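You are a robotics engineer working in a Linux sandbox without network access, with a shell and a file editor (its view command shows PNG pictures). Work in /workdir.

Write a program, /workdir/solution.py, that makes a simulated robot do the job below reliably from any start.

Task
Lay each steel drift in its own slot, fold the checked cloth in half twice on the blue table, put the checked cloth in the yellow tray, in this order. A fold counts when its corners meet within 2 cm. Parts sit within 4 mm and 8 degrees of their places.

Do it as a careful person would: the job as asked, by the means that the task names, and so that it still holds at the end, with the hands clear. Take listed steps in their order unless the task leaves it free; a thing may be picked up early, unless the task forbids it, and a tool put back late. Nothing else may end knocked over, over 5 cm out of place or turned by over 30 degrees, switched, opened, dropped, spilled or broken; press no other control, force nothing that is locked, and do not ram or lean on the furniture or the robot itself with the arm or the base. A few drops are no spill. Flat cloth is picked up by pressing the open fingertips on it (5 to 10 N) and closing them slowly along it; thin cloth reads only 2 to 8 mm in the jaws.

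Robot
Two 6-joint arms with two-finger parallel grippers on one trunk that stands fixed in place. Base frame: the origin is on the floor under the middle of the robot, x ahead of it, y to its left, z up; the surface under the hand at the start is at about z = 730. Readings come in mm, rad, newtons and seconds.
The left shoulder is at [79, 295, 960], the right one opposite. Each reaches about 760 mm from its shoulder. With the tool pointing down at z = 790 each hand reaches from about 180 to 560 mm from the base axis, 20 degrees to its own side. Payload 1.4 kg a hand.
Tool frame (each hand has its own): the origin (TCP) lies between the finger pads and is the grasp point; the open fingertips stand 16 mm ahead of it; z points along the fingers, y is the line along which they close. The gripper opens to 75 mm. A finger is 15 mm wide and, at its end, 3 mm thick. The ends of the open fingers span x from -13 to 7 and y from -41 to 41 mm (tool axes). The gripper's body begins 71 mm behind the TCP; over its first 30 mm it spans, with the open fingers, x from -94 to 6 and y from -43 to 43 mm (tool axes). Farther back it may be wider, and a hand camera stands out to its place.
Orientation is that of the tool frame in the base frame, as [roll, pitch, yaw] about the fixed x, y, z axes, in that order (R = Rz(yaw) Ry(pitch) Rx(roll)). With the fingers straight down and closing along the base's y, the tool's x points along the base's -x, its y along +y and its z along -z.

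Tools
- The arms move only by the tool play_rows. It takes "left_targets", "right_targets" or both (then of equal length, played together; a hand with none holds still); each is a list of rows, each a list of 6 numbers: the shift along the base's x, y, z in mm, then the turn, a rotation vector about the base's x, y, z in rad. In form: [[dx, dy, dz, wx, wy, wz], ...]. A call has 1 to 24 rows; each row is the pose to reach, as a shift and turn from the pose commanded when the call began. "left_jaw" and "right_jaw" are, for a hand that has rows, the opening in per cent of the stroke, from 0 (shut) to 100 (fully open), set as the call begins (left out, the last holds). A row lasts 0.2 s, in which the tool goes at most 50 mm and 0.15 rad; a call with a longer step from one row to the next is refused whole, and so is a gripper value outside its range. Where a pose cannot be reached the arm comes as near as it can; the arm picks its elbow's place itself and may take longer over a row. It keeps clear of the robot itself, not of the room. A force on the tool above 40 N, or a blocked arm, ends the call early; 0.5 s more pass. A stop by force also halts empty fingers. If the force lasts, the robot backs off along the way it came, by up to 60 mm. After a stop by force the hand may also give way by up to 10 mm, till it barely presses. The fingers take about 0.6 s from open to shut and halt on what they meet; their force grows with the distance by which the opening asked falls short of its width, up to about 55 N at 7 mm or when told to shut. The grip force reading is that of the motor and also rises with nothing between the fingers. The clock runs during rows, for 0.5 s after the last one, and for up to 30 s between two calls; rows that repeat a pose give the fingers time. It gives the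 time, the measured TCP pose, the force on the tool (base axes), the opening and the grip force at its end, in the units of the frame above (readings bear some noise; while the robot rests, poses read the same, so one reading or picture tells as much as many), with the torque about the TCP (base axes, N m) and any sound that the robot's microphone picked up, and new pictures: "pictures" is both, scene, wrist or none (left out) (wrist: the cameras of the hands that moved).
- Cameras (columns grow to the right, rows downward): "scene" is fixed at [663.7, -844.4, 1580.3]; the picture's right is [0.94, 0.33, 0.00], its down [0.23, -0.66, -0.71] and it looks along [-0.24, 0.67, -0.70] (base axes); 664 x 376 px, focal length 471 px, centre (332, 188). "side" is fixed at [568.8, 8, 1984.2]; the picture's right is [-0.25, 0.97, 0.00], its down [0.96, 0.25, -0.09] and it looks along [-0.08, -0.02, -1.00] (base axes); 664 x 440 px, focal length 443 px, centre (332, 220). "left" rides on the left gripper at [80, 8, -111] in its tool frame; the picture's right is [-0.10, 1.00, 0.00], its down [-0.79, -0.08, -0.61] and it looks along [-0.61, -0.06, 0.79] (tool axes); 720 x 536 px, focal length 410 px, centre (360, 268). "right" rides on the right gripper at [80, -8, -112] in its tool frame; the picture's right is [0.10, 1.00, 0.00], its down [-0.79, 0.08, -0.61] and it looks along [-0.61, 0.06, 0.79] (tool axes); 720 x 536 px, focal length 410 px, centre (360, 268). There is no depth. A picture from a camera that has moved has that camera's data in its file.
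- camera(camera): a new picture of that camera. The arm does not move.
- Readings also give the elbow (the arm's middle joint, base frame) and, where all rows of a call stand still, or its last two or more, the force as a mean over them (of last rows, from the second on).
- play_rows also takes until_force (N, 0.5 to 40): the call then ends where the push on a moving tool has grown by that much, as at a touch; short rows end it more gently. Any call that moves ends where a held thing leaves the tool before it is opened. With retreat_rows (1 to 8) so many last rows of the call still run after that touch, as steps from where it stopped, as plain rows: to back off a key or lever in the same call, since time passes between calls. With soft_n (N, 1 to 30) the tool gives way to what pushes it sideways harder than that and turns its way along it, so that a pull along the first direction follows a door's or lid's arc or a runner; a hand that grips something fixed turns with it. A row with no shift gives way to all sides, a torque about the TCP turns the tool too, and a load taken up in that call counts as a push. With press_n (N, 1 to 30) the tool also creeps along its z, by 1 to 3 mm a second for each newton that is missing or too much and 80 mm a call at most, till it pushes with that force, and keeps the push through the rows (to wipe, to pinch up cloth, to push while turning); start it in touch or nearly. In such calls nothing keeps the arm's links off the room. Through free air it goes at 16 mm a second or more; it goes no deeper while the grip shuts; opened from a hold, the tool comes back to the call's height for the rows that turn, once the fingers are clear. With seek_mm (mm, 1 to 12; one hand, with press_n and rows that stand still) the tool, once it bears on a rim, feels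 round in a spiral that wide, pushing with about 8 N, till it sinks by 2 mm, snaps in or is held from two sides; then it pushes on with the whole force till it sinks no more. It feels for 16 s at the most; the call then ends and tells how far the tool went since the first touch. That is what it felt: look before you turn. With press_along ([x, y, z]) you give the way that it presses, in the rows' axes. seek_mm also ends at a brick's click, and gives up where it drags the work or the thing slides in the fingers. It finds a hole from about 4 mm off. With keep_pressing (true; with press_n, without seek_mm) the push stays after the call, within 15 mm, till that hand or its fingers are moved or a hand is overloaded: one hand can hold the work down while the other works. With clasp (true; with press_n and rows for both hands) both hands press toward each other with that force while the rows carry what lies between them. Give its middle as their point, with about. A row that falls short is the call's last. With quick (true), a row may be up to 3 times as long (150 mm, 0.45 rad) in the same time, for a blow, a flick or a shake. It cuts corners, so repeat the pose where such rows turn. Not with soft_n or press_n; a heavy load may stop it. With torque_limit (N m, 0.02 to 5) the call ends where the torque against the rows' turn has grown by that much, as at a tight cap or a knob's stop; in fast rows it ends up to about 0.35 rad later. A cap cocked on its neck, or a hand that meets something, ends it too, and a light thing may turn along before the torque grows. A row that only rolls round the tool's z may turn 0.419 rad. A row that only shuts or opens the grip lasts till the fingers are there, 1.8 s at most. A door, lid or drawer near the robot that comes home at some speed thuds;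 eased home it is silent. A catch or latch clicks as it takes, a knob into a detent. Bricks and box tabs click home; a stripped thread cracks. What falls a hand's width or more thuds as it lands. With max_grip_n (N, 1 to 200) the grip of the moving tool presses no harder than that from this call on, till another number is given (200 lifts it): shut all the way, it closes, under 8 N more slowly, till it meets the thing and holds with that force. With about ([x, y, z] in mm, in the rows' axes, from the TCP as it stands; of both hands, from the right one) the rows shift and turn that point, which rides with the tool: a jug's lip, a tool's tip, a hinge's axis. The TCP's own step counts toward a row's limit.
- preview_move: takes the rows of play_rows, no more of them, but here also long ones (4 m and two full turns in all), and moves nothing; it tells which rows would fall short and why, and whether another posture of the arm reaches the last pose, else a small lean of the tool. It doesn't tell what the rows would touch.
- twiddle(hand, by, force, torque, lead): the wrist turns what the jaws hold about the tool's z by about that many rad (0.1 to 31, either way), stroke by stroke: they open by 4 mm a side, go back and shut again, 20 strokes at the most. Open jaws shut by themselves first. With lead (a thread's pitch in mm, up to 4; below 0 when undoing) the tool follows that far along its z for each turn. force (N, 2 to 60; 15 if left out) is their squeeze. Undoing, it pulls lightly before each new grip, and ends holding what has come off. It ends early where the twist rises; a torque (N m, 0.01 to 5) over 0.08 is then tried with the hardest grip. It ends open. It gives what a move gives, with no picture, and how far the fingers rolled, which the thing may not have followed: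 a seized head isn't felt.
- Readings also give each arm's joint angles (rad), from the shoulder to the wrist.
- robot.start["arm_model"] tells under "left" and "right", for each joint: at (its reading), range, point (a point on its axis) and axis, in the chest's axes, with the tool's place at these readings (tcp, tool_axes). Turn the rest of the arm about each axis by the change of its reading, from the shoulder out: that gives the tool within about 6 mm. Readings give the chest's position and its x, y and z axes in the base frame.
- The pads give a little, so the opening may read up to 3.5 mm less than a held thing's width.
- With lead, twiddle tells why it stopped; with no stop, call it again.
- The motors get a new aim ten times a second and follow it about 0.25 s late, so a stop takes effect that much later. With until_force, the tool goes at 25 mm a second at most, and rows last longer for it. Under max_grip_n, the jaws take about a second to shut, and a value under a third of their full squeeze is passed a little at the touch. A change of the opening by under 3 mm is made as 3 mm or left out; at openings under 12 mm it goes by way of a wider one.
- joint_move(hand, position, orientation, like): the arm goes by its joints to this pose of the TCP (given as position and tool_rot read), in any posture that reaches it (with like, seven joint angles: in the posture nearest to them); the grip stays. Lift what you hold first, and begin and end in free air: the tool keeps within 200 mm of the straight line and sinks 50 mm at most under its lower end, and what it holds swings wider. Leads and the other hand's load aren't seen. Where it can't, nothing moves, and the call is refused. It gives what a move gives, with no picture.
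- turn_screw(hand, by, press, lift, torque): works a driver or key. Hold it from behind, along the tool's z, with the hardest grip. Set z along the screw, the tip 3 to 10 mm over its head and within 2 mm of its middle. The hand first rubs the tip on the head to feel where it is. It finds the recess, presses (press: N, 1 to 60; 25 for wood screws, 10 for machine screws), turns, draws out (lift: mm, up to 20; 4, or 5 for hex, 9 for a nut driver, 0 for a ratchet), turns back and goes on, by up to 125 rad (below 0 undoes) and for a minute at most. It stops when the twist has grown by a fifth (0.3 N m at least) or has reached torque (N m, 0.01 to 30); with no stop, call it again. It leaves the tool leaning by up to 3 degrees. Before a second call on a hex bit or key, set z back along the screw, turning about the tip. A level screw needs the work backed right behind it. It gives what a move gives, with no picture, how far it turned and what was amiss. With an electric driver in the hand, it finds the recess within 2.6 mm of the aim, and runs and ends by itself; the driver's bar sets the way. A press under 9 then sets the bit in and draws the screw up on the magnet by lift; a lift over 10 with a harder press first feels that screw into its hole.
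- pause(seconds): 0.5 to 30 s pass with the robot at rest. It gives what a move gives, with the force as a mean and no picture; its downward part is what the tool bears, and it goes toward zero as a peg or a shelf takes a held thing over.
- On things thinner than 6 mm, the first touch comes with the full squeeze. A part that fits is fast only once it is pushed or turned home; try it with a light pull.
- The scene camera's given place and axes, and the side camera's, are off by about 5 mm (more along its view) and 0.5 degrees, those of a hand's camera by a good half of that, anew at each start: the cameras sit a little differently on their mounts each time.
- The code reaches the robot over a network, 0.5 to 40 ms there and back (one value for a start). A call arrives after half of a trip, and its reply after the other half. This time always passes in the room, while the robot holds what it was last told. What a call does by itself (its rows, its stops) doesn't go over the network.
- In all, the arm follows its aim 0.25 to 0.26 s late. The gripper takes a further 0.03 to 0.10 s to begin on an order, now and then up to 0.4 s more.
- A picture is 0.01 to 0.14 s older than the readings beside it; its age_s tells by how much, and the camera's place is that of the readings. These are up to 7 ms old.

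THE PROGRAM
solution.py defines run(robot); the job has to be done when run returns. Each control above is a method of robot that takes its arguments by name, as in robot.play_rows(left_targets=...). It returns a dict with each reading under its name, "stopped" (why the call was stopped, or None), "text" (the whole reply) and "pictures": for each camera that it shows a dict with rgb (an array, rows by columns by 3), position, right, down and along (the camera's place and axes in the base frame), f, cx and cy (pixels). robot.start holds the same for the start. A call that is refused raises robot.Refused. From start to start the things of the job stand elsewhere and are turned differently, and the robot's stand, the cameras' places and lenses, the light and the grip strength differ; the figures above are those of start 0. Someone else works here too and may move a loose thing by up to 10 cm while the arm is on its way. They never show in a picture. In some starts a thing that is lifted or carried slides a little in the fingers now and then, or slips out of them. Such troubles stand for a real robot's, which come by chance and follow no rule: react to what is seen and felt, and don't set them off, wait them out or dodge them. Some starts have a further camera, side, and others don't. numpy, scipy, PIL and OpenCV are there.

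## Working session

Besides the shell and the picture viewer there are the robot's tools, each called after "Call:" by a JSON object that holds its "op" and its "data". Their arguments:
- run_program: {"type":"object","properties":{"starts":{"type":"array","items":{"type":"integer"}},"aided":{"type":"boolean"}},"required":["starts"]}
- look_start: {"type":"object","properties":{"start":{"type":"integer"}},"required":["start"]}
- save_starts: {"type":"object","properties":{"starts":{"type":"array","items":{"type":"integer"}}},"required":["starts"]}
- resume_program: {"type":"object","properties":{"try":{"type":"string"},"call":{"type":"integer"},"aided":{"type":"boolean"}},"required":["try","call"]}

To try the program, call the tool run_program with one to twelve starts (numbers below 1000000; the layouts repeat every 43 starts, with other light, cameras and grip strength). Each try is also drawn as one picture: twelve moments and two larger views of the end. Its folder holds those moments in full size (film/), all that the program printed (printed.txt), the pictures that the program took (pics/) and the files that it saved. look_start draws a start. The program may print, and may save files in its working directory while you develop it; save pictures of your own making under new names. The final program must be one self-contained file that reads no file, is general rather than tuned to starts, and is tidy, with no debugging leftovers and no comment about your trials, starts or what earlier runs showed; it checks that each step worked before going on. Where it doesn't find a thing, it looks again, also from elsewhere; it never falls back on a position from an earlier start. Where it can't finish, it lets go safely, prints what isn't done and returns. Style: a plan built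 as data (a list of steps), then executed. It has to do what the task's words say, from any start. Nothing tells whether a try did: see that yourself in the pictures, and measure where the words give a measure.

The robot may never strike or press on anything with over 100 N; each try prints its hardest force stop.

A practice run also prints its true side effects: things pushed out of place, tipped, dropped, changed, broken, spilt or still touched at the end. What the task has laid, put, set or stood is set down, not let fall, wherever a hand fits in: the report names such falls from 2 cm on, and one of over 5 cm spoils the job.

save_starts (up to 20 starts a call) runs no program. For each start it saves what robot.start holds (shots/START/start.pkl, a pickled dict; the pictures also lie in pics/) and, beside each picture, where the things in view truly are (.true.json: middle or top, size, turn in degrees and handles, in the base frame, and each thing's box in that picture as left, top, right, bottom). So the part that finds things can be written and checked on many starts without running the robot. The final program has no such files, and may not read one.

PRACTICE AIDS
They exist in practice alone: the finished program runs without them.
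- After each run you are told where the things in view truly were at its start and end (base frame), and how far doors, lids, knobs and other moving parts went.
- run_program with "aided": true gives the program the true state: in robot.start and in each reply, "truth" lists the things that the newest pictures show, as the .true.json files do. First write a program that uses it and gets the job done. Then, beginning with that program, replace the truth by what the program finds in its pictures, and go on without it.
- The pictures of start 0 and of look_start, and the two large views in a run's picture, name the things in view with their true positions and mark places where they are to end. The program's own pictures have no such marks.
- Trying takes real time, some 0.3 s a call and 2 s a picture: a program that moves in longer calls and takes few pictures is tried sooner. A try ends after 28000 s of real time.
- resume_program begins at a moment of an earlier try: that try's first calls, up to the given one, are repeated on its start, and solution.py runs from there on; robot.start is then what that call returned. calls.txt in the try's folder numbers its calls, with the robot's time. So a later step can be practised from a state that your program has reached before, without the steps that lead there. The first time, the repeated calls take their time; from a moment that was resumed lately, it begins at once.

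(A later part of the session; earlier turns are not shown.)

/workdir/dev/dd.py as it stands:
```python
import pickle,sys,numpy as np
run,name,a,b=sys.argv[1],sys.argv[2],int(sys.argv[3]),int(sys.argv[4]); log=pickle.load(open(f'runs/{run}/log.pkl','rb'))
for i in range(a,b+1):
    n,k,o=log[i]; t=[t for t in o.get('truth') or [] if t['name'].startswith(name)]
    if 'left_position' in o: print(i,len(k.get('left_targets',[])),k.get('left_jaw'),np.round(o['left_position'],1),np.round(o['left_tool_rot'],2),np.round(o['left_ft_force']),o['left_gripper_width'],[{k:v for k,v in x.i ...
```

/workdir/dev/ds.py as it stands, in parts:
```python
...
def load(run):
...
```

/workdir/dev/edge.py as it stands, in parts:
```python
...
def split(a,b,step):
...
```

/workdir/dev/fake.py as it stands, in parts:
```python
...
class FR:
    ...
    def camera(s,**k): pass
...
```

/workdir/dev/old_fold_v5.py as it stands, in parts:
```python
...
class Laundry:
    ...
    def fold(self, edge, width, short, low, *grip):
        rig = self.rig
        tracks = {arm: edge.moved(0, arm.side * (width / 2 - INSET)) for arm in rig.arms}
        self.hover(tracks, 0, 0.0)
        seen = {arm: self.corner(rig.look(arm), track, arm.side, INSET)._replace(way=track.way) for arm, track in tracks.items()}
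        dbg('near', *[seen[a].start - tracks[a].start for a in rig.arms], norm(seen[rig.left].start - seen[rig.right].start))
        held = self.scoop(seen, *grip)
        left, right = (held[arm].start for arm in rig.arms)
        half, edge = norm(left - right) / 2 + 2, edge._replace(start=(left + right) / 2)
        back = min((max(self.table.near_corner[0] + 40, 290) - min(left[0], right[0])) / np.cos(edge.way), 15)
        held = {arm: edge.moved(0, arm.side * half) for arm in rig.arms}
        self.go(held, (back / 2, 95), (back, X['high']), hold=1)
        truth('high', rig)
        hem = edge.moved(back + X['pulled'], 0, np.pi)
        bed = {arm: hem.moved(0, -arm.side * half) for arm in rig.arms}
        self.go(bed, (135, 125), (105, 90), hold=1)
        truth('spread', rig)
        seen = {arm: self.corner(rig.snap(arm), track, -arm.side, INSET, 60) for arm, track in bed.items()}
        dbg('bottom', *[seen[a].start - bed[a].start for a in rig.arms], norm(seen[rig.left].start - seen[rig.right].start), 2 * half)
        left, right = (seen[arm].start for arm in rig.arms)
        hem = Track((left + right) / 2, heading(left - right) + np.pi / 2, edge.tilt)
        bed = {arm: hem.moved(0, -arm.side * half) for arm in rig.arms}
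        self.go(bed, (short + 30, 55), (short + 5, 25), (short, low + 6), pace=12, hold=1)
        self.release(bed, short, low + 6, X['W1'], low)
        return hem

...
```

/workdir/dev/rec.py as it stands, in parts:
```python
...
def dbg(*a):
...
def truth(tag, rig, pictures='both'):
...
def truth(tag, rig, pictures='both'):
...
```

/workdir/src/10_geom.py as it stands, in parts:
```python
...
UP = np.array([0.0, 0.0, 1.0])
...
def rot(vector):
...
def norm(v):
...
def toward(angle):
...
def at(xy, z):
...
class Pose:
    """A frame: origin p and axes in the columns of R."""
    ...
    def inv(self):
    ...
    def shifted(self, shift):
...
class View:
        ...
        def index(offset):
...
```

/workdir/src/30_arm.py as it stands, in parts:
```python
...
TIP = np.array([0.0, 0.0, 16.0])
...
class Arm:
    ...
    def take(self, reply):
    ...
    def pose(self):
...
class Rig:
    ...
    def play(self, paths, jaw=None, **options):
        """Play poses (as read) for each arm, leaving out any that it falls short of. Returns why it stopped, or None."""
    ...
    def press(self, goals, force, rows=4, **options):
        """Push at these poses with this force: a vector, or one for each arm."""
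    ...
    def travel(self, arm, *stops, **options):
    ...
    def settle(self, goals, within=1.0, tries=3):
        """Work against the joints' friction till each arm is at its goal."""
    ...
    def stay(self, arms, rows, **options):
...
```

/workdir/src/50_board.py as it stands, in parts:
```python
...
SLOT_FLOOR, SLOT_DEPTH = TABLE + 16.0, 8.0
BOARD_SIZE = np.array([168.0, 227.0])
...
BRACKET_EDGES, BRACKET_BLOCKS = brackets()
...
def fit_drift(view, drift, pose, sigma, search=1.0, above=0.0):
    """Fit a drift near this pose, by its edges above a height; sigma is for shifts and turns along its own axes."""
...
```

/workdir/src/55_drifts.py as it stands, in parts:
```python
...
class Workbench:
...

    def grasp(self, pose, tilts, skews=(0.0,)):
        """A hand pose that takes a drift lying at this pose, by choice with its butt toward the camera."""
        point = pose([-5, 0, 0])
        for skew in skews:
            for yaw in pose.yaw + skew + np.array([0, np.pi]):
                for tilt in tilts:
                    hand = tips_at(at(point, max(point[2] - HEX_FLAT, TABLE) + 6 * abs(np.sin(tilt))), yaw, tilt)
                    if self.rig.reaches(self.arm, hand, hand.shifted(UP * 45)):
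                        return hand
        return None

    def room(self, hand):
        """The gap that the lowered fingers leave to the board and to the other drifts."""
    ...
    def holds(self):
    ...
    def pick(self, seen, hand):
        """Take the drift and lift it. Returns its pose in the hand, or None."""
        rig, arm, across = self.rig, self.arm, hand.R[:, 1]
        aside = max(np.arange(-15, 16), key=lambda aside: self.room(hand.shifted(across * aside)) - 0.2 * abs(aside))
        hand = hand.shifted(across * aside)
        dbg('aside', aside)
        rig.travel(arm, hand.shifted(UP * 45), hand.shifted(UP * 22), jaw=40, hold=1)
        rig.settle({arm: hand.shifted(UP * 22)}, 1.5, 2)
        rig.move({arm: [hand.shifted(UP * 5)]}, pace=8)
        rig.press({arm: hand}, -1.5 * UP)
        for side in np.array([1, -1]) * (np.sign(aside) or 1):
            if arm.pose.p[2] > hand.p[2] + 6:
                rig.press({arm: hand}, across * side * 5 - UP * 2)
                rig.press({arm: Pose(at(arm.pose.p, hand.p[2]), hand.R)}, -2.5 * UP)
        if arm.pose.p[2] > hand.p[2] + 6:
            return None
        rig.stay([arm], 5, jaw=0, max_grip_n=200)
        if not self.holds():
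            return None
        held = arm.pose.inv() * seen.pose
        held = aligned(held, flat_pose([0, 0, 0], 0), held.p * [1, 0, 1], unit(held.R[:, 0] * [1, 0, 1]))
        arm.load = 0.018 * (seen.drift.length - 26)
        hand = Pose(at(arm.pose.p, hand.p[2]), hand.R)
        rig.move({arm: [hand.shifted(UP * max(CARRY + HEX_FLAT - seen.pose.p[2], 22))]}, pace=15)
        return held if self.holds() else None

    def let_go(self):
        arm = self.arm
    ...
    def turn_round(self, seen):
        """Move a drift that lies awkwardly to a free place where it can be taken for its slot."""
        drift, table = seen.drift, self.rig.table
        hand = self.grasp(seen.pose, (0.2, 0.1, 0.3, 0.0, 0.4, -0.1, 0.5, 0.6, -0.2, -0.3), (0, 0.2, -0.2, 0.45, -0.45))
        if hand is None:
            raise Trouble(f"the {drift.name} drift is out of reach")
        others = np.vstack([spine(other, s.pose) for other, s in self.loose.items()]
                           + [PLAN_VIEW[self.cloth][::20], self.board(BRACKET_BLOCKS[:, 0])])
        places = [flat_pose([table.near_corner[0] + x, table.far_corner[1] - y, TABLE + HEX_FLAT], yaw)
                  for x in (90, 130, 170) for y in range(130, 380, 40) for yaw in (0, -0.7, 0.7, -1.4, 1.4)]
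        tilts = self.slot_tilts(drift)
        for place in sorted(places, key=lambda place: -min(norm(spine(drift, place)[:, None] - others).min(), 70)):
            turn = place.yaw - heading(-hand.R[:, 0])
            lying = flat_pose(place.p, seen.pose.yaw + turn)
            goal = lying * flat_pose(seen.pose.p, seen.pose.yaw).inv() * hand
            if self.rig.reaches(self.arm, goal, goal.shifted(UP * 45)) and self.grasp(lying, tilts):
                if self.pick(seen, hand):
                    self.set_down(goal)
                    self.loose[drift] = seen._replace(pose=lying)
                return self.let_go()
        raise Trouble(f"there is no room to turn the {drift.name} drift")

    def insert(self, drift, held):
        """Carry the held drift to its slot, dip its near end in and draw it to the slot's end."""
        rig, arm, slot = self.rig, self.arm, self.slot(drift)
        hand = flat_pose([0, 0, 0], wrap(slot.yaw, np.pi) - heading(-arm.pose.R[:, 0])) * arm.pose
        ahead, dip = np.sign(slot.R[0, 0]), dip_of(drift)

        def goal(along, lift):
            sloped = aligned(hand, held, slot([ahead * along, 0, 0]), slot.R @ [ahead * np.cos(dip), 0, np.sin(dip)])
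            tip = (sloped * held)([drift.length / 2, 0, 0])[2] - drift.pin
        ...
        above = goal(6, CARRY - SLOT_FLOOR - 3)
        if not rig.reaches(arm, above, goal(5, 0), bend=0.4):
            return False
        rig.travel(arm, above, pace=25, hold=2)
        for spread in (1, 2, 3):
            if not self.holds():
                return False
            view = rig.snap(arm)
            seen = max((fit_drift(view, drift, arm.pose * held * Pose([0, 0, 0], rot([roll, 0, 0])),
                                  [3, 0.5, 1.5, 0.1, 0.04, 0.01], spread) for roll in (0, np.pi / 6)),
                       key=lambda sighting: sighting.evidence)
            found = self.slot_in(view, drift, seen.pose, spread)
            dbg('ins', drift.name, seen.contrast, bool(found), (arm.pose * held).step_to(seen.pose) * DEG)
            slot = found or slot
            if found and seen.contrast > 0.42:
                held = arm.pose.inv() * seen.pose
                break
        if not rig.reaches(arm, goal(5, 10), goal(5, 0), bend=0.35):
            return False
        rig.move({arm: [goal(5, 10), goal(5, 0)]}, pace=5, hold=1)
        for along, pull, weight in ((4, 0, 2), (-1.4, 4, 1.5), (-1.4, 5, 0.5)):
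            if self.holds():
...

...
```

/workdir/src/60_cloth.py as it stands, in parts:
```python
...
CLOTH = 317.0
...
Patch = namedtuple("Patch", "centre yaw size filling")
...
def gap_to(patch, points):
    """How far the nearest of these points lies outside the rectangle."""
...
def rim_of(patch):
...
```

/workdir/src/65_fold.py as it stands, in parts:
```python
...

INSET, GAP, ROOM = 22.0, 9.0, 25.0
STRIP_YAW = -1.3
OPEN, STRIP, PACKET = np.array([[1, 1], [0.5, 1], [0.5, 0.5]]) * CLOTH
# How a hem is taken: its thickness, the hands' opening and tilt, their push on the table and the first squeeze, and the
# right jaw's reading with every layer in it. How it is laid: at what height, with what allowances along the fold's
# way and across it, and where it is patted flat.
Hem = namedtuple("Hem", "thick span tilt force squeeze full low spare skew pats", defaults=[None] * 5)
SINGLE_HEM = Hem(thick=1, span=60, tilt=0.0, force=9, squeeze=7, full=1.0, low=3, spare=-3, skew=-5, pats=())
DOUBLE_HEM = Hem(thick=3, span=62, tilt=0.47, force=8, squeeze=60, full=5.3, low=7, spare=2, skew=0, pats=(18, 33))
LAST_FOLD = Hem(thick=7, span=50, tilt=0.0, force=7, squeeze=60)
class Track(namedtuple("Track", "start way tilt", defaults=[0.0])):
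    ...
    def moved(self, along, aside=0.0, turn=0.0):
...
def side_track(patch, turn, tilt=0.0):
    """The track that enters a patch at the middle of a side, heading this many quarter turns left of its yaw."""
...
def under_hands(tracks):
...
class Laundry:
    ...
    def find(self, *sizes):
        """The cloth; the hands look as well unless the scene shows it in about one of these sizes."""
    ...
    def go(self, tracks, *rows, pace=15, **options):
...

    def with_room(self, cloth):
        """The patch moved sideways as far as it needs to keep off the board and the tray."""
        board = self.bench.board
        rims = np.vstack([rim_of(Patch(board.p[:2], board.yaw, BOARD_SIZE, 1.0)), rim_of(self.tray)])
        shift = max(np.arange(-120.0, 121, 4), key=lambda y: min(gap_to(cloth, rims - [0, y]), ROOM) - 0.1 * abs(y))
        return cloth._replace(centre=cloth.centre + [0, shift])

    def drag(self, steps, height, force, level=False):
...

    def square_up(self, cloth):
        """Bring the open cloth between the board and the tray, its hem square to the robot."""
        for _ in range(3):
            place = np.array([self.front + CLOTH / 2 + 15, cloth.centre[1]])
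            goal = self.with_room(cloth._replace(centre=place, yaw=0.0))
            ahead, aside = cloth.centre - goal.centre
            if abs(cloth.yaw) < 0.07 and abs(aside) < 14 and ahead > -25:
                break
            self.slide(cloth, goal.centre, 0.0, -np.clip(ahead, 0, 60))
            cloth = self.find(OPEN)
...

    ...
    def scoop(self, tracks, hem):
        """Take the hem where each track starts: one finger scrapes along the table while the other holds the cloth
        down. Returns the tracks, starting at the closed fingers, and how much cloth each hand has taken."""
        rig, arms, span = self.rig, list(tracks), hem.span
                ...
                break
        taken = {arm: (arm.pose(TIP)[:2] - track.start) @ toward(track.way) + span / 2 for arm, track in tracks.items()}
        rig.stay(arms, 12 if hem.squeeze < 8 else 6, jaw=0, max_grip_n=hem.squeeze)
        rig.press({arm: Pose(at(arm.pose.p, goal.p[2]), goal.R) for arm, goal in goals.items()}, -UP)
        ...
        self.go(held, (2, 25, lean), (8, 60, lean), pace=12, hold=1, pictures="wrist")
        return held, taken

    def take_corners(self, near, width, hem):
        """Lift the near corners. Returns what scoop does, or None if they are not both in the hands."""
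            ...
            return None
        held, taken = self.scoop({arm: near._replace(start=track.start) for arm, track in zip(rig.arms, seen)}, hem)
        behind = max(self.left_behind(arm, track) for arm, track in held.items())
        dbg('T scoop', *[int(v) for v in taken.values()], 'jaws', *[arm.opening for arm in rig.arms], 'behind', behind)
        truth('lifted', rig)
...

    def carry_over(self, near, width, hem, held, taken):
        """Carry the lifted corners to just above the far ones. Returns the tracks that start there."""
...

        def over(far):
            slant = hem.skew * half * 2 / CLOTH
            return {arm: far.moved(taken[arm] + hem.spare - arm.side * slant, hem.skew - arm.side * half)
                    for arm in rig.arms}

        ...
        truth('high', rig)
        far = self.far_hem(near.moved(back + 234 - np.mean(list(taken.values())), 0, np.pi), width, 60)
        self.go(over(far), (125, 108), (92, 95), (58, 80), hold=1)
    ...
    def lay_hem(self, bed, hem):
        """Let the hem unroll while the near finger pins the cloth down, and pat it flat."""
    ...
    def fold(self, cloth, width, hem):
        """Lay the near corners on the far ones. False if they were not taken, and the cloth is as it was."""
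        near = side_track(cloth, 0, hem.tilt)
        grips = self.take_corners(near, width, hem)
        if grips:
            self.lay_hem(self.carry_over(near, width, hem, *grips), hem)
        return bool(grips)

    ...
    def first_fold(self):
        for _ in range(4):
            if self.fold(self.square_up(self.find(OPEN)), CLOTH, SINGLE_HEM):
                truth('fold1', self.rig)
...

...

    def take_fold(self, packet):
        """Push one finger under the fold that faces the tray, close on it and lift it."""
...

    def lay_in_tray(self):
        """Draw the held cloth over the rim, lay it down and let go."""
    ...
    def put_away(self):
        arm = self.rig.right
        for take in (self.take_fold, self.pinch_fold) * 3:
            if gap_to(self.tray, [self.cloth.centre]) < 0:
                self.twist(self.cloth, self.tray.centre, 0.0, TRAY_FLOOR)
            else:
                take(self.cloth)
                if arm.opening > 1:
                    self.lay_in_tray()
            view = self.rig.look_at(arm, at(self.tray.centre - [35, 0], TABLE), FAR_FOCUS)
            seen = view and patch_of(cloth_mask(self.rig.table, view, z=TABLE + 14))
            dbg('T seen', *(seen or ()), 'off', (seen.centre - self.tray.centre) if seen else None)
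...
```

```bash
cd /workdir; grep -E "long" runs/100_start15/dbg.txt | cut -c1-200 | head; python3 dev/dd.py 100_start15 long 34 54 | cut -c1-260; grep -E " ins " runs/098_start8/dbg.txt runs/100_start8/dbg.txt runs/101_start34/dbg.txt| cut -c1-200; python3 dev/mm.py 3 100_start15:43:left 098_start8:104:left 101_start34:207:left 101_start19:183:left 100_start8:108:left 098_start8:182:left
```

```text
32 survey 0 [('long', np.float64(1.1)), ('medium', np.float64(1.2)), ('short', np.float64(1.5)), ('tiny', np.float64(1.6)), ('stubby', np.float64(1.1))]
34 hover long ('long', np.float32(0.52), np.float64(0.9))
43 ins long 0.39 True [ 1.3 -0.2 -0.5 -0.5 -1.  -0.2]
44 ins long 0.34 True [-6.5  2.6 -2.4 17.8  2.   1.5]
45 ins long 0.35 True [-7.8  2.5 -1.7 16.9  4.1  1.2]
54 seated long 0.69 0.69 [-1.4  0.6 -0. ]
121 seated long 0.7 0.7 [-1.3  0.7 -0. ]
34 1 None [310.3 173.  829.4] [ 3.1   0.08 -1.6 ] [ 1. -0. -1.] 75.0 [{'centre': [309.0, 207.0, 738.0], 'yaw': -90.0, 'tilt': 0, 'foot_top_z': [730.0, 746.0]}] 
35 5 53.333333333333336 [301.2 200.6 765.9] [ 3.08  0.33 -1.61] [ 0. -0.  1.] 40.0 [{'centre': [309.0, 207.0, 738.0], 'yaw': -90.0, 'tilt': 0, 'foot_top_z': [730.0, 746.0]}] 
36 2 None [303.8 197.6 766.5] [ 3.08  0.33 -1.61] [-0.  1.  0.] 40.0 [{'centre': [309.0, 207.0, 738.0], 'yaw': -90.0, 'tilt': 0, 'foot_top_z': [730.0, 746.0]}] 
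37 2 None [307.3 196.7 769. ] [ 3.1   0.32 -1.61] [ 0. -0. -1.] 40.0 [{'centre': [309.0, 207.0, 738.0], 'yaw': -90.0, 'tilt': 0, 'foot_top_z': [730.0, 746.0]}] 
38 4 None [305.2 198.5 750.7] [ 3.08  0.32 -1.61] [-1. -1.  1.] 40.0 [{'centre': [309.0, 207.0, 738.0], 'yaw': -90.0, 'tilt': 0, 'foot_top_z': [730.0, 746.0]}] 
39 5 None [303.  198.5 746.6] [ 3.08  0.33 -1.62] [-1.  1.  3.] 40.0 [{'centre': [309.0, 207.0, 738.0], 'yaw': -90.0, 'tilt': 0, 'foot_top_z': [730.0, 746.0]}] 
40 5 0.0 [304.6 198.  746.5] [ 3.08  0.33 -1.61] [-0.  0.  3.] 16.9 [{'centre': [309.0, 207.0, 738.0], 'yaw': -90.0, 'tilt': 0, 'foot_top_z': [730.0, 746.0]}] 
41 4 None [305.4 197.7 787.3] [ 3.09  0.32 -1.61] [ 1. -1. -4.] 16.9 [{'centre': [309.0, 206.0, 778.0], 'yaw': -90.0, 'tilt': 1, 'foot_top_z': [770.0, 786.0]}] 
42 20 None [622.  284.6 790.4] [-3.13  0.42  3.11] [-2.  0. -3.] 16.9 [{'centre': [631.0, 282.0, 784.0], 'yaw': 180.0, 'tilt': 6, 'foot_top_z': [768.0, 799.0]}] 
43 1 None [622.  284.6 790.4] [-3.13  0.42  3.11] [-3. -0. -2.] 16.9 [{'centre': [631.0, 282.0, 784.0], 'yaw': 180.0, 'tilt': 6, 'foot_top_z': [768.0, 799.0]}] 
44 1 None [622.1 284.7 790.4] [-3.13  0.42  3.11] [-3.  0. -2.] 16.9 [{'centre': [631.0, 282.0, 784.0], 'yaw': 180.0, 'tilt': 6, 'foot_top_z': [768.0, 799.0]}] 
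45 1 None [622.1 284.7 790.4] [-3.13  0.42  3.11] [-3.  0. -2.] 16.9 [{'centre': [631.0, 282.0, 784.0], 'yaw': 180.0, 'tilt': 6, 'foot_top_z': [768.0, 799.0]}] 
46 9 None [622.7 288.7 765.8] [-3.12  0.42  3.12] [ 1. -0.  1.] 16.9 [{'centre': [631.0, 286.0, 759.0], 'yaw': 180.0, 'tilt': 5, 'foot_top_z': [744.0, 774.0]}] 
47 4 None [622.6 288.4 763.7] [-3.12  0.42  3.12] [-0.  0.  0.] 16.9 [{'centre': [632.0, 286.0, 757.0], 'yaw': 180.0, 'tilt': 4, 'foot_top_z': [744.0, 770.0]}] 
48 4 None [618.1 287.6 762.9] [-3.12  0.42  3.12] [ 2. -0.  2.] 16.9 [{'centre': [629.0, 286.0, 757.0], 'yaw': 180.0, 'tilt': 4, 'foot_top_z': [744.0, 770.0]}] 
49 4 None [618.1 287.5 763.2] [-3.12  0.43  3.12] [4. 0. 0.] 16.9 [{'centre': [629.0, 286.0, 757.0], 'yaw': 180.0, 'tilt': 4, 'foot_top_z': [744.0, 770.0]}] 
50 2 None [619.4 287.1 763.7] [-3.12  0.43  3.12] [ 4. -1.  1.] 16.9 [{'centre': [629.0, 286.0, 757.0], 'yaw': 180.0, 'tilt': 4, 'foot_top_z': [744.0, 770.0]}] 
51 4 40.0 [619.5 288.2 763.4] [-3.12  0.43  3.12] [-0. -0.  1.] 30.0 [{'centre': [629.0, 286.0, 754.0], 'yaw': 180.0, 'tilt': 0, 'foot_top_z': [746.0, 762.0]}] 
52 4 None [618.1 288.7 799.1] [-3.12  0.43  3.12] [ 2. -0. -1.] 30.0 [{'centre': [629.0, 286.0, 754.0], 'yaw': 180.0, 'tilt': 0, 'foot_top_z': [746.0, 762.0]}] 
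53 2 100.0 [578.  283.  831.2] [-3.12  0.27  3.12] [-0.  0. -1.] 74.8 [{'centre': [629.0, 286.0, 754.0], 'yaw': 180.0, 'tilt': 0, 'foot_top_z': [746.0, 762.0]}] 
54 1 None [578.  283.  831.2] [-3.12  0.27  3.12] [-0. -1.  1.] 74.8 [{'centre': [629.0, 286.0, 754.0], 'yaw': 180.0, 'tilt': 0, 'foot_top_z': [746.0, 762.0]}] 
runs/098_start8/dbg.txt:42 ins long 0.69 True [-0.6 -0.1 -0.7 -0.1 -0.7  0.2]
runs/098_start8/dbg.txt:62 ins medium 0.61 True [ -0.2  -0.1  -1.3 -59.6  -0.1  -7.9]
runs/098_start8/dbg.txt:85 ins short 0.59 True [-0.8 -0.1 -0.2 -0.3 -0.5  0. ]
runs/098_start8/dbg.txt:104 ins stubby 0.42 True [-1.9  0.6 -1.7  4.5  2.   0.1]
runs/098_start8/dbg.txt:125 ins tiny 0.67 True [-5.  -0.  -0.8 -0.2 -0.7 -0. ]
runs/098_start8/dbg.txt:157 ins tiny 0.69 False [3.6 0.1 2.6 5.6 1.7 2.1]
runs/098_start8/dbg.txt:158 ins tiny 0.59 False [3.6 0.1 2.4 5.9 1.9 1.8]
runs/098_start8/dbg.txt:159 ins tiny 0.56 True [4.9 0.1 2.1 6.4 1.6 2.1]
runs/098_start8/dbg.txt:181 ins tiny 0.57 False [ 4.4  0.4  1.2  4.9 -5.5  0.7]
runs/098_start8/dbg.txt:182 ins tiny 0.48 True [ 1.6 -0.4  1.  -0.6  2.3 -0.3]
runs/098_start8/dbg.txt:228 ins tiny 0.71 True [-1.7 -0.1 -0.   0.1 -0.   0.1]
runs/098_start8/dbg.txt:265 ins tiny 0.69 True [-0.6  0.   0.1  0.4 -0.   0.1]
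runs/098_start8/dbg.txt:302 ins tiny 0.67 True [-1.5  0.   0.1  0.5  0.2  0.4]
runs/100_start8/dbg.txt:46 ins long 0.7 True [ 0.5 -0.  -0.8  0.2 -0.6  0.2]
runs/100_start8/dbg.txt:65 ins medium 0.61 True [  0.1  -0.1  -1.6 -59.9  -0.2  -8. ]
runs/100_start8/dbg.txt:88 ins short 0.67 True [-0.7 -0.1  1.   0.  -0.7  0.1]
runs/100_start8/dbg.txt:108 ins stubby 0.43 True [ 0.  -0.4  0.5 -2.2  1.3 -1. ]
runs/100_start8/dbg.txt:129 ins tiny 0.71 True [-2.3 -0.   0.9 -0.8 -0.5  0.2]
runs/100_start8/dbg.txt:178 ins tiny 0.69 True [ 0.7 -0.   2.2  1.1 -0.4  0.5]
runs/101_start34/dbg.txt:65 ins long 0.6 True [ 1.5  0.  -1.8 -0.4 -0.6 -0. ]
runs/101_start34/dbg.txt:109 ins short 0.66 True [ 0.9  0.  -0.9  1.  -0.5 -0.4]
runs/101_start34/dbg.txt:128 ins stubby 0.66 True [ 0.2  0.1 -0.9  0.1 -0.1  0. ]
runs/101_start34/dbg.txt:148 ins tiny 0.7 True [-0.2  0.  -1.2  0.   0.1 -0.1]
runs/101_start34/dbg.txt:207 ins medium 0.45 True [ 1.2 -0.4 -1.9 -5.2 -2.2 -1. ]
```

View /workdir/dev/m1.png

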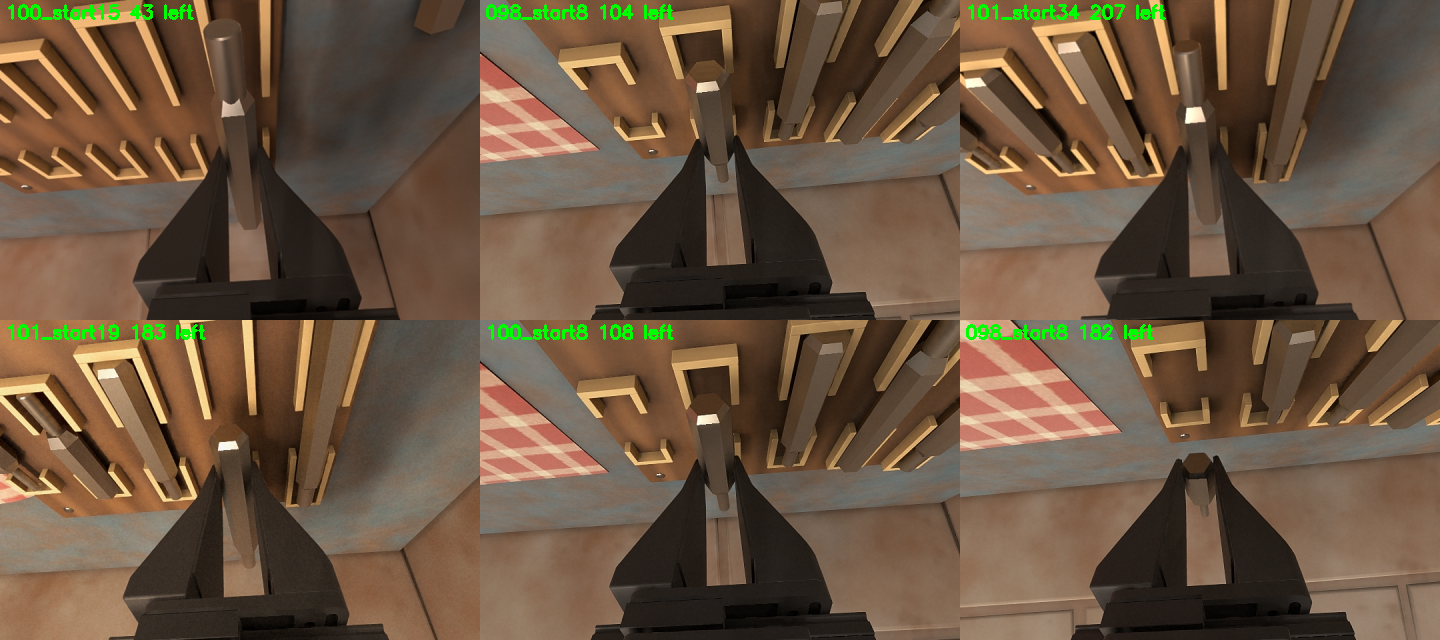

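```bash
cd /workdir; cat > dev/t101.py <<'E'
import glob,pickle,re,numpy as np,sys
n1=0
for d in sorted(glob.glob('runs/*_start*')):
    run=int(d[5:8])
    if run<int(sys.argv[1]): continue
    try: L=[l for l in open(d+'/dbg.txt').read().split('\n') if ' seated ' in l]
    except: continue
    if not L: continue
    log=pickle.load(open(d+'/log.pkl','rb'))
    if not log[0][2].get('truth'): continue
    for l in L:
        w=l.split(); n=int(w[0]); f,b=float(w[3]),float(w[4])
        t=[t for t in log[n][2]['truth'] if t['name'].startswith(w[2])]
        if not t: print(d,l,'not in view'); continue
        t=t[0]; x=(t['centre'][0]-29+25)%50-25; good=t['centre'][2]<754.5 and t['centre'][2]>753 and abs(x)<3
        n1+=1
        if not good or b-f>0.015 or f<0.58: print(d[5:],l,'| true',x,t['centre'][2],t['tilt'],t['yaw'],'GOOD' if good else 'bad')
print(n1)
E
python3 dev/t101.py 89
```

```text
090_start37 179 seated tiny 0.71 0.73 [-1.6 -0.2 -0. ] | true 0.0 754.0 0 0.0 GOOD
095_start20 92 seated short 0.69 0.71 [-1.  -0.4  0. ] | true 0.0 754.0 0 -179.0 GOOD
095_start3 147 seated tiny 0.68 0.7 [-1.6  0.9 -0. ] | true 0.0 754.0 0 0.0 GOOD
095_start37 168 seated tiny 0.71 0.73 [-1.6  0.5 -0. ] | true 0.0 754.0 0 0.0 GOOD
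098_start14 131 seated tiny 0.69 0.71 [-1.6  0.3 -0. ] | true 0.0 754.0 0 0.0 GOOD
098_start8 134 seated tiny 0.67 0.73 [2.8 0.8 0. ] | true 5.0 755.0 3 0.0 bad
098_start8 136 seated tiny 0.57 0.67 [2.7 1.4 0. ] | true 5.0 755.0 3 0.0 bad
098_start8 168 seated tiny 0.56 0.67 [-2.5  2.  -0. ] | true 17.0 756.0 4 -1.0 bad
098_start8 170 seated tiny 0.58 0.58 [-3.1  2.4  0. ] | true 17.0 756.0 4 -1.0 bad
098_start8 191 seated tiny 0.47 0.67 [-3.6  1.3 -0. ] | true -18.0 762.0 15 -1.0 bad
098_start8 193 seated tiny 0.46 0.63 [-3.6  2.2 -0. ] | true -18.0 762.0 15 -1.0 bad
098_start8 237 seated tiny 0.53 0.68 [-3.6  1.6 -0. ] | true 11.0 756.0 3 3.0 bad
098_start8 239 seated tiny 0.53 0.64 [-3.9  2.5 -0. ] | true 11.0 756.0 3 3.0 bad
098_start8 274 seated tiny 0.54 0.68 [-3.7  1.1 -0. ] | true 13.0 756.0 3 4.0 bad
098_start8 276 seated tiny 0.57 0.61 [-3.9  1.7 -0. ] | true 13.0 756.0 3 4.0 bad
098_start8 311 seated tiny 0.59 0.68 [5.7 0.6 0. ] | true 8.0 755.0 3 1.0 bad
098_start8 313 seated tiny 0.56 0.68 [-3.1  1.5 -0. ] | true 8.0 755.0 3 1.0 bad
100_start19 144 seated tiny 0.68 0.7 [-1.6  0.9 -0. ] | true 0.0 754.0 0 0.0 GOOD
100_start35 182 seated tiny 0.7 0.72 [-1.6  0.2  0. ] | true 0.0 754.0 0 0.0 GOOD
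100_start8 138 seated tiny 0.61 0.67 [3.6 0.7 0. ] | true 5.0 755.0 3 0.0 bad
100_start8 140 seated tiny 0.57 0.66 [3.4 1.4 0. ] | true 5.0 755.0 3 0.0 bad
101_start17 52 seated long 0.72 0.72 [ 1.2 -0.4 -0. ] | true 3.0 754.0 0 0.0 bad
101_start17 92 seated short 0.58 0.71 [ 1.5 -0.5  0. ] | true 7.0 756.0 3 -1.0 bad
101_start17 94 seated short 0.5 0.66 [-2.1  0.1  0. ] | true 7.0 756.0 3 -1.0 bad
101_start17 155 seated long 0.68 0.68 [ 1.2 -0.4 -0. ] | true 3.0 754.0 0 0.0 bad
101_start17 163 seated tiny 0.64 0.66 [-1.6 -0.5 -0. ] | true 0.0 754.0 0 0.0 GOOD
101_start19 194 seated medium 0.59 0.61 [-1.   0.3  0. ] | true 24.0 757.0 3 0.0 bad
101_start34 157 seated tiny 0.67 0.69 [-1.6  1.  -0. ] | true 0.0 754.0 0 0.0 GOOD
101_start34 222 seated tiny 0.66 0.68 [-1.6  0.8 -0. ] | true 0.0 754.0 0 0.0 GOOD
103_start14 131 seated tiny 0.69 0.71 [-1.6  0.6 -0. ] | true 0.0 754.0 0 0.0 GOOD
108_start144 109 seated stubby 0.58 0.62 [ 0.5 -0.7  0. ] | true 3.0 756.0 8 180.0 bad
108_start144 111 seated stubby 0.68 0.68 [-0.1 -0.3  0. ] | true 3.0 756.0 8 180.0 bad
108_start144 133 seated long 0.65 0.68 [-1.5  0.4 -0. ] | true 0.0 754.0 0 0.0 GOOD
108_start144 139 seated stubby 0.59 0.62 [-0.4 -0.7  0. ] | true 3.0 756.0 8 180.0 bad
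108_start144 141 seated stubby 0.7 0.7 [ 0.1 -0.2  0. ] | true 3.0 756.0 8 180.0 bad
108_start152 136 seated long 0.64 0.67 [-1.5 -0.  -0. ] | true 0.0 754.0 0 0.0 GOOD
108_start162 210 seated long 0.62 0.64 [-1.2 -0.8 -0. ] | true 0.0 754.0 120 0.0 GOOD
584
```

```bash
cd /workdir; cp -r src dev/src_ctx15; python3 - <<'E'
import re
p='src/65_fold.py'; s=open(p).read()
def rep(a,b,n=1):
    global s
    assert s.count(a)==n,(a,s.count(a)); s=s.replace(a,b)
rep('INSET, GAP, ROOM = 22.0, 9.0, 25.0','INSET, GAP, ROOM, OVERHANG = 22.0, 9.0, 25.0, 42.5')
rep('''# right jaw's reading with every layer in it. How it is laid: at what height, with what allowances along the fold's
# way and across it, and where it is patted flat.
Hem = namedtuple("Hem", "thick span tilt force squeeze full low spare skew pats", defaults=[None] * 5)''','''# right jaw's reading with every layer in it. How it is laid: at what height, with what allowance across the fold's
# way, and where it is patted flat.
Hem = namedtuple("Hem", "thick span tilt force squeeze full low skew pats", defaults=[None] * 4)''')
rep(' spare=-3,',''); rep(' spare=2,','')
rep('''        down. Returns the tracks, starting at the closed fingers, and how much cloth each hand has taken."""''','''        down. Returns the tracks, starting at the closed fingers."""''')
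rep('''        taken = {arm: (arm.pose(TIP)[:2] - track.start) @ toward(track.way) + span / 2 for arm, track in tracks.items()}
''','')
rep('''        return held, taken

    def take_corners''','''        return held

    def take_corners''')
rep('held, taken = self.scoop(','held = self.scoop(')
rep("dbg('T scoop', *[int(v) for v in taken.values()], 'jaws',","dbg('T scoop', 'jaws',")
rep('            return held, taken\n','            return held\n')
rep('def carry_over(self, near, width, hem, held, taken):','def carry_over(self, near, width, hem, held):')
rep('''            return {arm: far.moved(taken[arm] + hem.spare - arm.side * slant, hem.skew - arm.side * half)
                    for arm in rig.arms}''','''            return {arm: far.moved(OVERHANG - arm.side * slant, hem.skew - arm.side * half) for arm in rig.arms}''')
rep('near.moved(back + 234 - np.mean(list(taken.values())), 0, np.pi)','near.moved(back + 189, 0, np.pi)')
rep('''        grips = self.take_corners(near, width, hem)
        if grips:
            self.lay_hem(self.carry_over(near, width, hem, *grips), hem)
        return bool(grips)''','''        held = self.take_corners(near, width, hem)
        if held:
            self.lay_hem(self.carry_over(near, width, hem, held), hem)
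        return bool(held)''')
# square_up
rep('''    def with_room(self, cloth):
        """The patch moved sideways as far as it needs to keep off the board and the tray."""
        board = self.bench.board
        rims = np.vstack([rim_of(Patch(board.p[:2], board.yaw, BOARD_SIZE, 1.0)), rim_of(self.tray)])
        shift = max(np.arange(-120.0, 121, 4), key=lambda y: min(gap_to(cloth, rims - [0, y]), ROOM) - 0.1 * abs(y))
        return cloth._replace(centre=cloth.centre + [0, shift])
''','''    def room(self, cloth):
        """How far the patch keeps off the board and the tray, up to as much as it needs."""
        board = Patch(self.bench.board.p[:2], self.bench.board.yaw, BOARD_SIZE, 1.0)
        return min(gap_to(cloth, rim_of(board)), gap_to(cloth, rim_of(self.tray)), ROOM)

    def with_room(self, cloth):
        """The patch moved sideways as far as that takes."""
        choices = [cloth._replace(centre=cloth.centre + [0, shift]) for shift in np.arange(-120.0, 121, 4)]
        return max(choices, key=lambda choice: self.room(choice) - 0.1 * norm(choice.centre - cloth.centre))
''')
rep('''    def square_up(self, cloth):
        """Bring the open cloth between the board and the tray, its hem square to the robot."""
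        for _ in range(3):
            place = np.array([self.front + CLOTH / 2 + 15, cloth.centre[1]])
            goal = self.with_room(cloth._replace(centre=place, yaw=0.0))
            ahead, aside = cloth.centre - goal.centre
            if abs(cloth.yaw) < 0.07 and abs(aside) < 14 and ahead > -25:
                break
''','''    def square_up(self, cloth, anyway):
        """Bring the open cloth between the board and the tray, its hem square to the robot."""
        for turn in range(3):
            goal = self.with_room(Patch(np.array([self.front + CLOTH / 2 + 15, cloth.centre[1]]), 0.0, OPEN, 1.0))
            ahead, aside = cloth.centre - goal.centre
            free = self.room(cloth) > self.room(goal) - 15
            if free and abs(cloth.yaw) < 0.07 and abs(aside) < 14 and ahead > -25 and (turn or not anyway):
                break
''')
rep('''        for _ in range(4):
            if self.fold(self.square_up(self.find(OPEN)), CLOTH, SINGLE_HEM):''','''        for again in (False, True, False, True, False):
            if self.fold(self.square_up(self.find(OPEN), again), CLOTH, SINGLE_HEM):''')
a=s.index('    def take_fold(self, packet):'); b=s.index('    def lay_in_tray')
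s=s[:a]+'''    def take_fold(self, packet, least):
        """Slip one finger under the fold that faces the tray, and lift the fold if the jaws read more than least."""
        rig, arm, track = self.rig, self.rig.right, side_track(packet, 1)
        way, lean, span = {arm: track}, 0.96, LAST_FOLD.span
        ahead, rise = span / 2 * np.cos(lean), (span / 2 + 3) * np.sin(lean)

        def lower_tip():
            return min(arm.pose([TIP + [0, side * (span / 2 + 2.4), 0] for side in (-1, 1)]), key=lambda tip: tip[2])

        rig.travel(arm, self.poses(way, -25, 90, 0.3, True)[arm], jaw=span, max_grip_n=200)
        self.go(way, (ahead - 25, rise + 35, lean, True), (ahead - 22, rise + 8, lean, True), hold=1)
        rig.settle(self.poses(way, ahead - 22, rise + 8, lean, True), 1.5, 2)
        rig.press(self.poses(way, ahead - 22, rise, lean, True), -2 * UP)
        level = lower_tip()[2] + 1.3
        self.go(way, (ahead - 16, rise + 2, lean, True), hold=1)
        for along in (-9, -2, 5, 12, 19):
            tip = lower_tip()
            step = toward(track.way) * ((track.point(along) - tip[:2]) @ toward(track.way))
            rig.play({arm: [arm.aim.shifted(at(step, 0.8 * (level - tip[2])))] * 2}, until_force=12)
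        rig.press(self.poses(under_hands(way), 4 - ahead, 6, lean, True), -2 * UP, jaw=0, max_grip_n=60)
        rig.stay([arm], 3)
        truth('shut', rig)
        way = under_hands(way)
        if arm.opening <= least:
            rig.stay([arm], 3, jaw=16)
            self.go(way, (-25, 12, lean, True), (-45, 25, lean, True), (-45, 70, 0.8, True), pace=12)
            return False
        self.go(way, (0, 25, lean, True), (-5, 65, 0.8, True), pace=12, hold=1)
        truth('lifted', rig)
        return arm.opening > 1

    def pinch_fold(self, packet, least):
        """Take a fold that lies too flat for a finger to get under it."""
        arm = self.rig.right
        way = {arm: side_track(packet, 1)}
        self.rig.travel(arm, self.poses(way, 0, 80, 0.0, True)[arm], jaw=LAST_FOLD.span, max_grip_n=200)
        self.scoop(way, LAST_FOLD)
        truth('lifted', self.rig)
        return arm.opening > least

'''+s[b:]
rep('''        for take in (self.take_fold, self.pinch_fold) * 3:
''','''        for take, least in [(self.take_fold, 2.0)] * 2 + [(self.take_fold, 1.0), (self.pinch_fold, 1.0)] * 2:
''')
rep('''            else:
                take(self.cloth)
                if arm.opening > 1:
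                    self.lay_in_tray()
''','''            elif take(self.cloth, least):
                self.lay_in_tray()
''')
open(p,'w').write(s)

p='src/55_drifts.py'; s=open(p).read()
rep('''    def grasp(self, pose, tilts, skews=(0.0,)):
        """A hand pose that takes a drift lying at this pose, by choice with its butt toward the camera."""
        point = pose([-5, 0, 0])
        for skew in skews:
''','''    def grip_point(self, pose, reach):
        """The point of a drift nearest to its middle, and within reach of that, where the brackets let it be held."""
        walls = pose.inv()(self.board(BRACKET_EDGES.reshape(-1, 3)))[:, :2]
        for along in sorted(np.arange(-reach, reach + 1), key=abs):
            point = pose([along - 5, 0, 0])
            barred = (abs(walls - [along - 5, 0]) < [9, 22]).all(1).any()
            if not barred or not SLOT_FLOOR < point[2] < SLOT_FLOOR + SLOT_DEPTH + 4.5:
                return point
        return None

    def grasp(self, pose, tilts, skews=(0.0,), reach=3):
        """A hand pose that takes a drift lying at this pose, by choice with its butt toward the camera."""
        point = self.grip_point(pose, reach)
        for skew in skews if point is not None else ():
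''')
rep('''        rig.stay([arm], 5, jaw=0, max_grip_n=200)
        if not self.holds():
            return None
''','''        rig.stay([arm], 5, jaw=0, max_grip_n=200)
        for clearance in (1, 3):
            if arm.opening > 24 and seen.pose.p[2] > SLOT_FLOOR:
                lowest = hand([TIP + [side * 6, 0, 0] for side in (-1, 1)])[:, 2].min()
                hand = hand.shifted(UP * (SLOT_FLOOR + SLOT_DEPTH + clearance - lowest))
                rig.stay([arm], 3, jaw=40)
                rig.settle({arm: hand}, 0.7)
                rig.stay([arm], 5, jaw=0)
        if not self.holds():
            return None
''')
rep('''        hand = self.grasp(seen.pose, (0.2, 0.1, 0.3, 0.0, 0.4, -0.1, 0.5, 0.6, -0.2, -0.3), (0, 0.2, -0.2, 0.45, -0.45))
''','''        hand = self.grasp(seen.pose, (0.2, 0.1, 0.3, 0.0, 0.4, -0.1, 0.5, 0.6, -0.2, -0.3), (0, 0.2, -0.2, 0.45, -0.45),
                          drift.length // 2 - 11)
''')
rep('''    def insert(self, drift, held):''','''    def in_hand(self, view, drift, held, spread):
        """The held drift in this picture: about where it was taken, unless it plainly fits better along its line."""
        def fit(along):
            poses = (self.arm.pose * held * Pose([along, 0, 0], rot([roll, 0, 0])) for roll in (0, np.pi / 6))
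            return max((fit_drift(view, drift, pose, [3, 0.5, 1.5, 0.1, 0.04, 0.01], spread) for pose in poses),
                       key=lambda sighting: sighting.evidence)

        seen = fit(0)
        others = [fit(along) for along in np.arange(-drift.length / 2, drift.length / 2, 7) if seen.contrast < 0.56]
        dbg('wide', seen.contrast, [(int((seen.pose.inv() * o.pose).p[0]), round(float(o.contrast), 2)) for o in sorted(others, key=lambda o: -o.contrast)[:4]])
        return max([seen] + others, key=lambda sighting: sighting.contrast + 0.07 * (sighting is seen))

    def insert(self, drift, held):''')
rep('''            seen = max((fit_drift(view, drift, arm.pose * held * Pose([0, 0, 0], rot([roll, 0, 0])),
                                  [3, 0.5, 1.5, 0.1, 0.04, 0.01], spread) for roll in (0, np.pi / 6)),
                       key=lambda sighting: sighting.evidence)
''','''            seen = self.in_hand(view, drift, held, spread)
''')
rep('''            slot = found or slot
''','''            if seen.contrast > 0.42 and norm(seen.pose.p - (arm.pose * held).p) > 9:
                return False
            slot = found or slot
''')
rep('((4, 0, 2), (-1.4, 4, 1.5), (-1.4, 5, 0.5))','((4, 0, 2), (-1.4, 4, 1.5), (-1.4, 5.5, 0.5), (-1.4, 8, 1))')
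open(p,'w').write(s)
E
grep -n "OVERHANG\|overhang" src/*.py
```

```text
src/30_arm.py:261:    def overhang(self, pose):
src/30_arm.py:266:        return all(not self.overhang(pose).any() and arm.joints_for(pose, bend) is not None for pose in poses)
src/30_arm.py:280:            choices = [pose.shifted(-at(self.overhang(pose), 0)) for pose in choices]
src/65_fold.py:5:INSET, GAP, ROOM, OVERHANG = 22.0, 9.0, 25.0, 42.5
src/65_fold.py:281:            return {arm: far.moved(OVERHANG - arm.side * slant, hem.skew - arm.side * half) for arm in rig.arms}
```

```bash
cd /workdir; ls runs/107_start152/pics | grep left.png | tr '\n' ' '; cat runs/107_start152/printed.txt; ls runs/107_start152
```

```text
000_left.png 004_left.png 006_left.png 009_left.png 012_left.png 014_left.png 032_left.png 035_left.png 037_left.png 040_left.png 042_left.png 046_left.png 057_left.png 068_left.png 071_left.png 081_left.png 091_left.png 094_left.png 109_left.png 111_left.png 113_left.png 116_left.png 118_left.png 132_left.png 142_left.png 152_left.png 155_left.png 170_left.png 172_left.png 175_left.png 177_left.png 180_left.png 182_left.png 184_left.png 186_left.png 188_left.png 191_left.png 193_left.png 196_left.png 198_left.png 200_left.png 202_left.png 204_left.png 207_left.png 209_left.png 212_left.png 214_left.png 216_left.png 218_left.png 220_left.png 222_left.png 225_left.png 227_left.png 230_left.png 232_left.png 234_left.png 241_left.png 251_left.png 253_left.png 255_left.png 257_left.png 260_left.png 262_left.png 264_left.png 266_left.png 268_left.png 270_left.png 273_left.png 275_left.png 277_left.png 279_left.png 281_left.png 284_left.png 286_left.png 288_left.png 290_left.png 292_left.png 294_left.png 297_left.png 299_left.png 301_left.png 303_left.png 305_left.png 307_left.png 309_left.png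 311_left.png 314_left.png 316_left.png 318_left.png 320_left.png 322_left.png 324_left.png 326_left.png 328_left.png 331_left.png 333_left.png 335_left.png 337_left.png 339_left.png 341_left.png 343_left.png 345_left.png 348_left.png 350_left.png 352_left.png 354_left.png 356_left.png 358_left.png 361_left.png 363_left.png 365_left.png 367_left.png 369_left.png 371_left.png 373_left.png 376_left.png 378_left.png 380_left.png 382_left.png 384_left.png 386_left.png 388_left.png 390_left.png 392_left.png 394_left.png 396_left.png 399_left.png 401_left.png 403_left.png 405_left.png 407_left.png 409_left.png 411_left.png 413_left.png 416_left.png 418_left.png 420_left.png 422_left.png 424_left.png 426_left.png 428_left.png 430_left.png 432_left.png 435_left.png 437_left.png 439_left.png 441_left.png 443_left.png 445_left.png 460_left.png 462_left.png 464_left.png 466_left.png 468_left.png 470_left.png 472_left.png 474_left.png 476_left.png 478_left.png 481_left.png 483_left.png 485_left.png 487_left.png 489_left.png 491_left.png 493_left.png 495_left.png 497_left.png 500_left.png 502_left.png 504_left.png 506_left.png 508_left.png 510_left.png 512_left.png 514_left.png 516_left.png 518_left.png 521_left.png 523_left.png 525_left.png 527_left.png 533_left.png 535_left.png 537_left.png 539_left.png 541_left.png 543_left.png 545_left.png 548_left.png 550_left.png 552_left.png 554_left.png 556_left.png 558_left.png 560_left.png 562_left.png 564_left.png 566_left.png 568_left.png 570_left.png 572_left.png 574_left.png 577_left.png 579_left.png 581_left.png 583_left.png 585_left.png 587_left.png 589_left.png 591_left.png 597_left.png 599_left.png 601_left.png 603_left.png 606_left.png 608_left.png 610_left.png 612_left.png 614_left.png 616_left.png 618_left.png 620_left.png 622_left.png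 624_left.png 626_left.png 628_left.png 631_left.png 633_left.png 635_left.png 637_left.png 639_left.png 641_left.png 643_left.png 645_left.png 647_left.png 649_left.png 651_left.png 653_left.png 655_left.png 657_left.png 660_left.png 662_left.png 664_left.png 666_left.png 668_left.png 670_left.png 672_left.png 674_left.png 676_left.png 678_left.png 680_left.png 682_left.png 684_left.png 686_left.png 689_left.png 691_left.png 693_left.png 695_left.png 697_left.png 699_left.png 701_left.png 703_left.png 705_left.png 707_left.png Could not see the tiny drift into its slot: the tiny drift is not to be found.
Not done: see the tiny drift into its slot; find the tray; fold the cloth once; fold the cloth again; turn the folded cloth to the tray; put the cloth in the tray; take the hands clear
calls.txt
film
film.png
pics
printed.txt
solution.py
```

```bash
cd /workdir; python3 - <<'E'
import cv2,numpy as np
ims=[]
for i in (37,155,170,175,177,186,188,202,204,207,241,251):
    im=cv2.resize(cv2.imread(f'runs/107_start152/pics/{i:03d}_left.png'),(480,357),interpolation=cv2.INTER_AREA); cv2.putText(im,str(i),(5,20),0,0.7,(0,255,0),2); ims.append(im)
cv2.imwrite('dev/m1.png',np.vstack([np.hstack(ims[i:i+4]) for i in range(0,12,4)]))
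E
```

```text
(no output)
```

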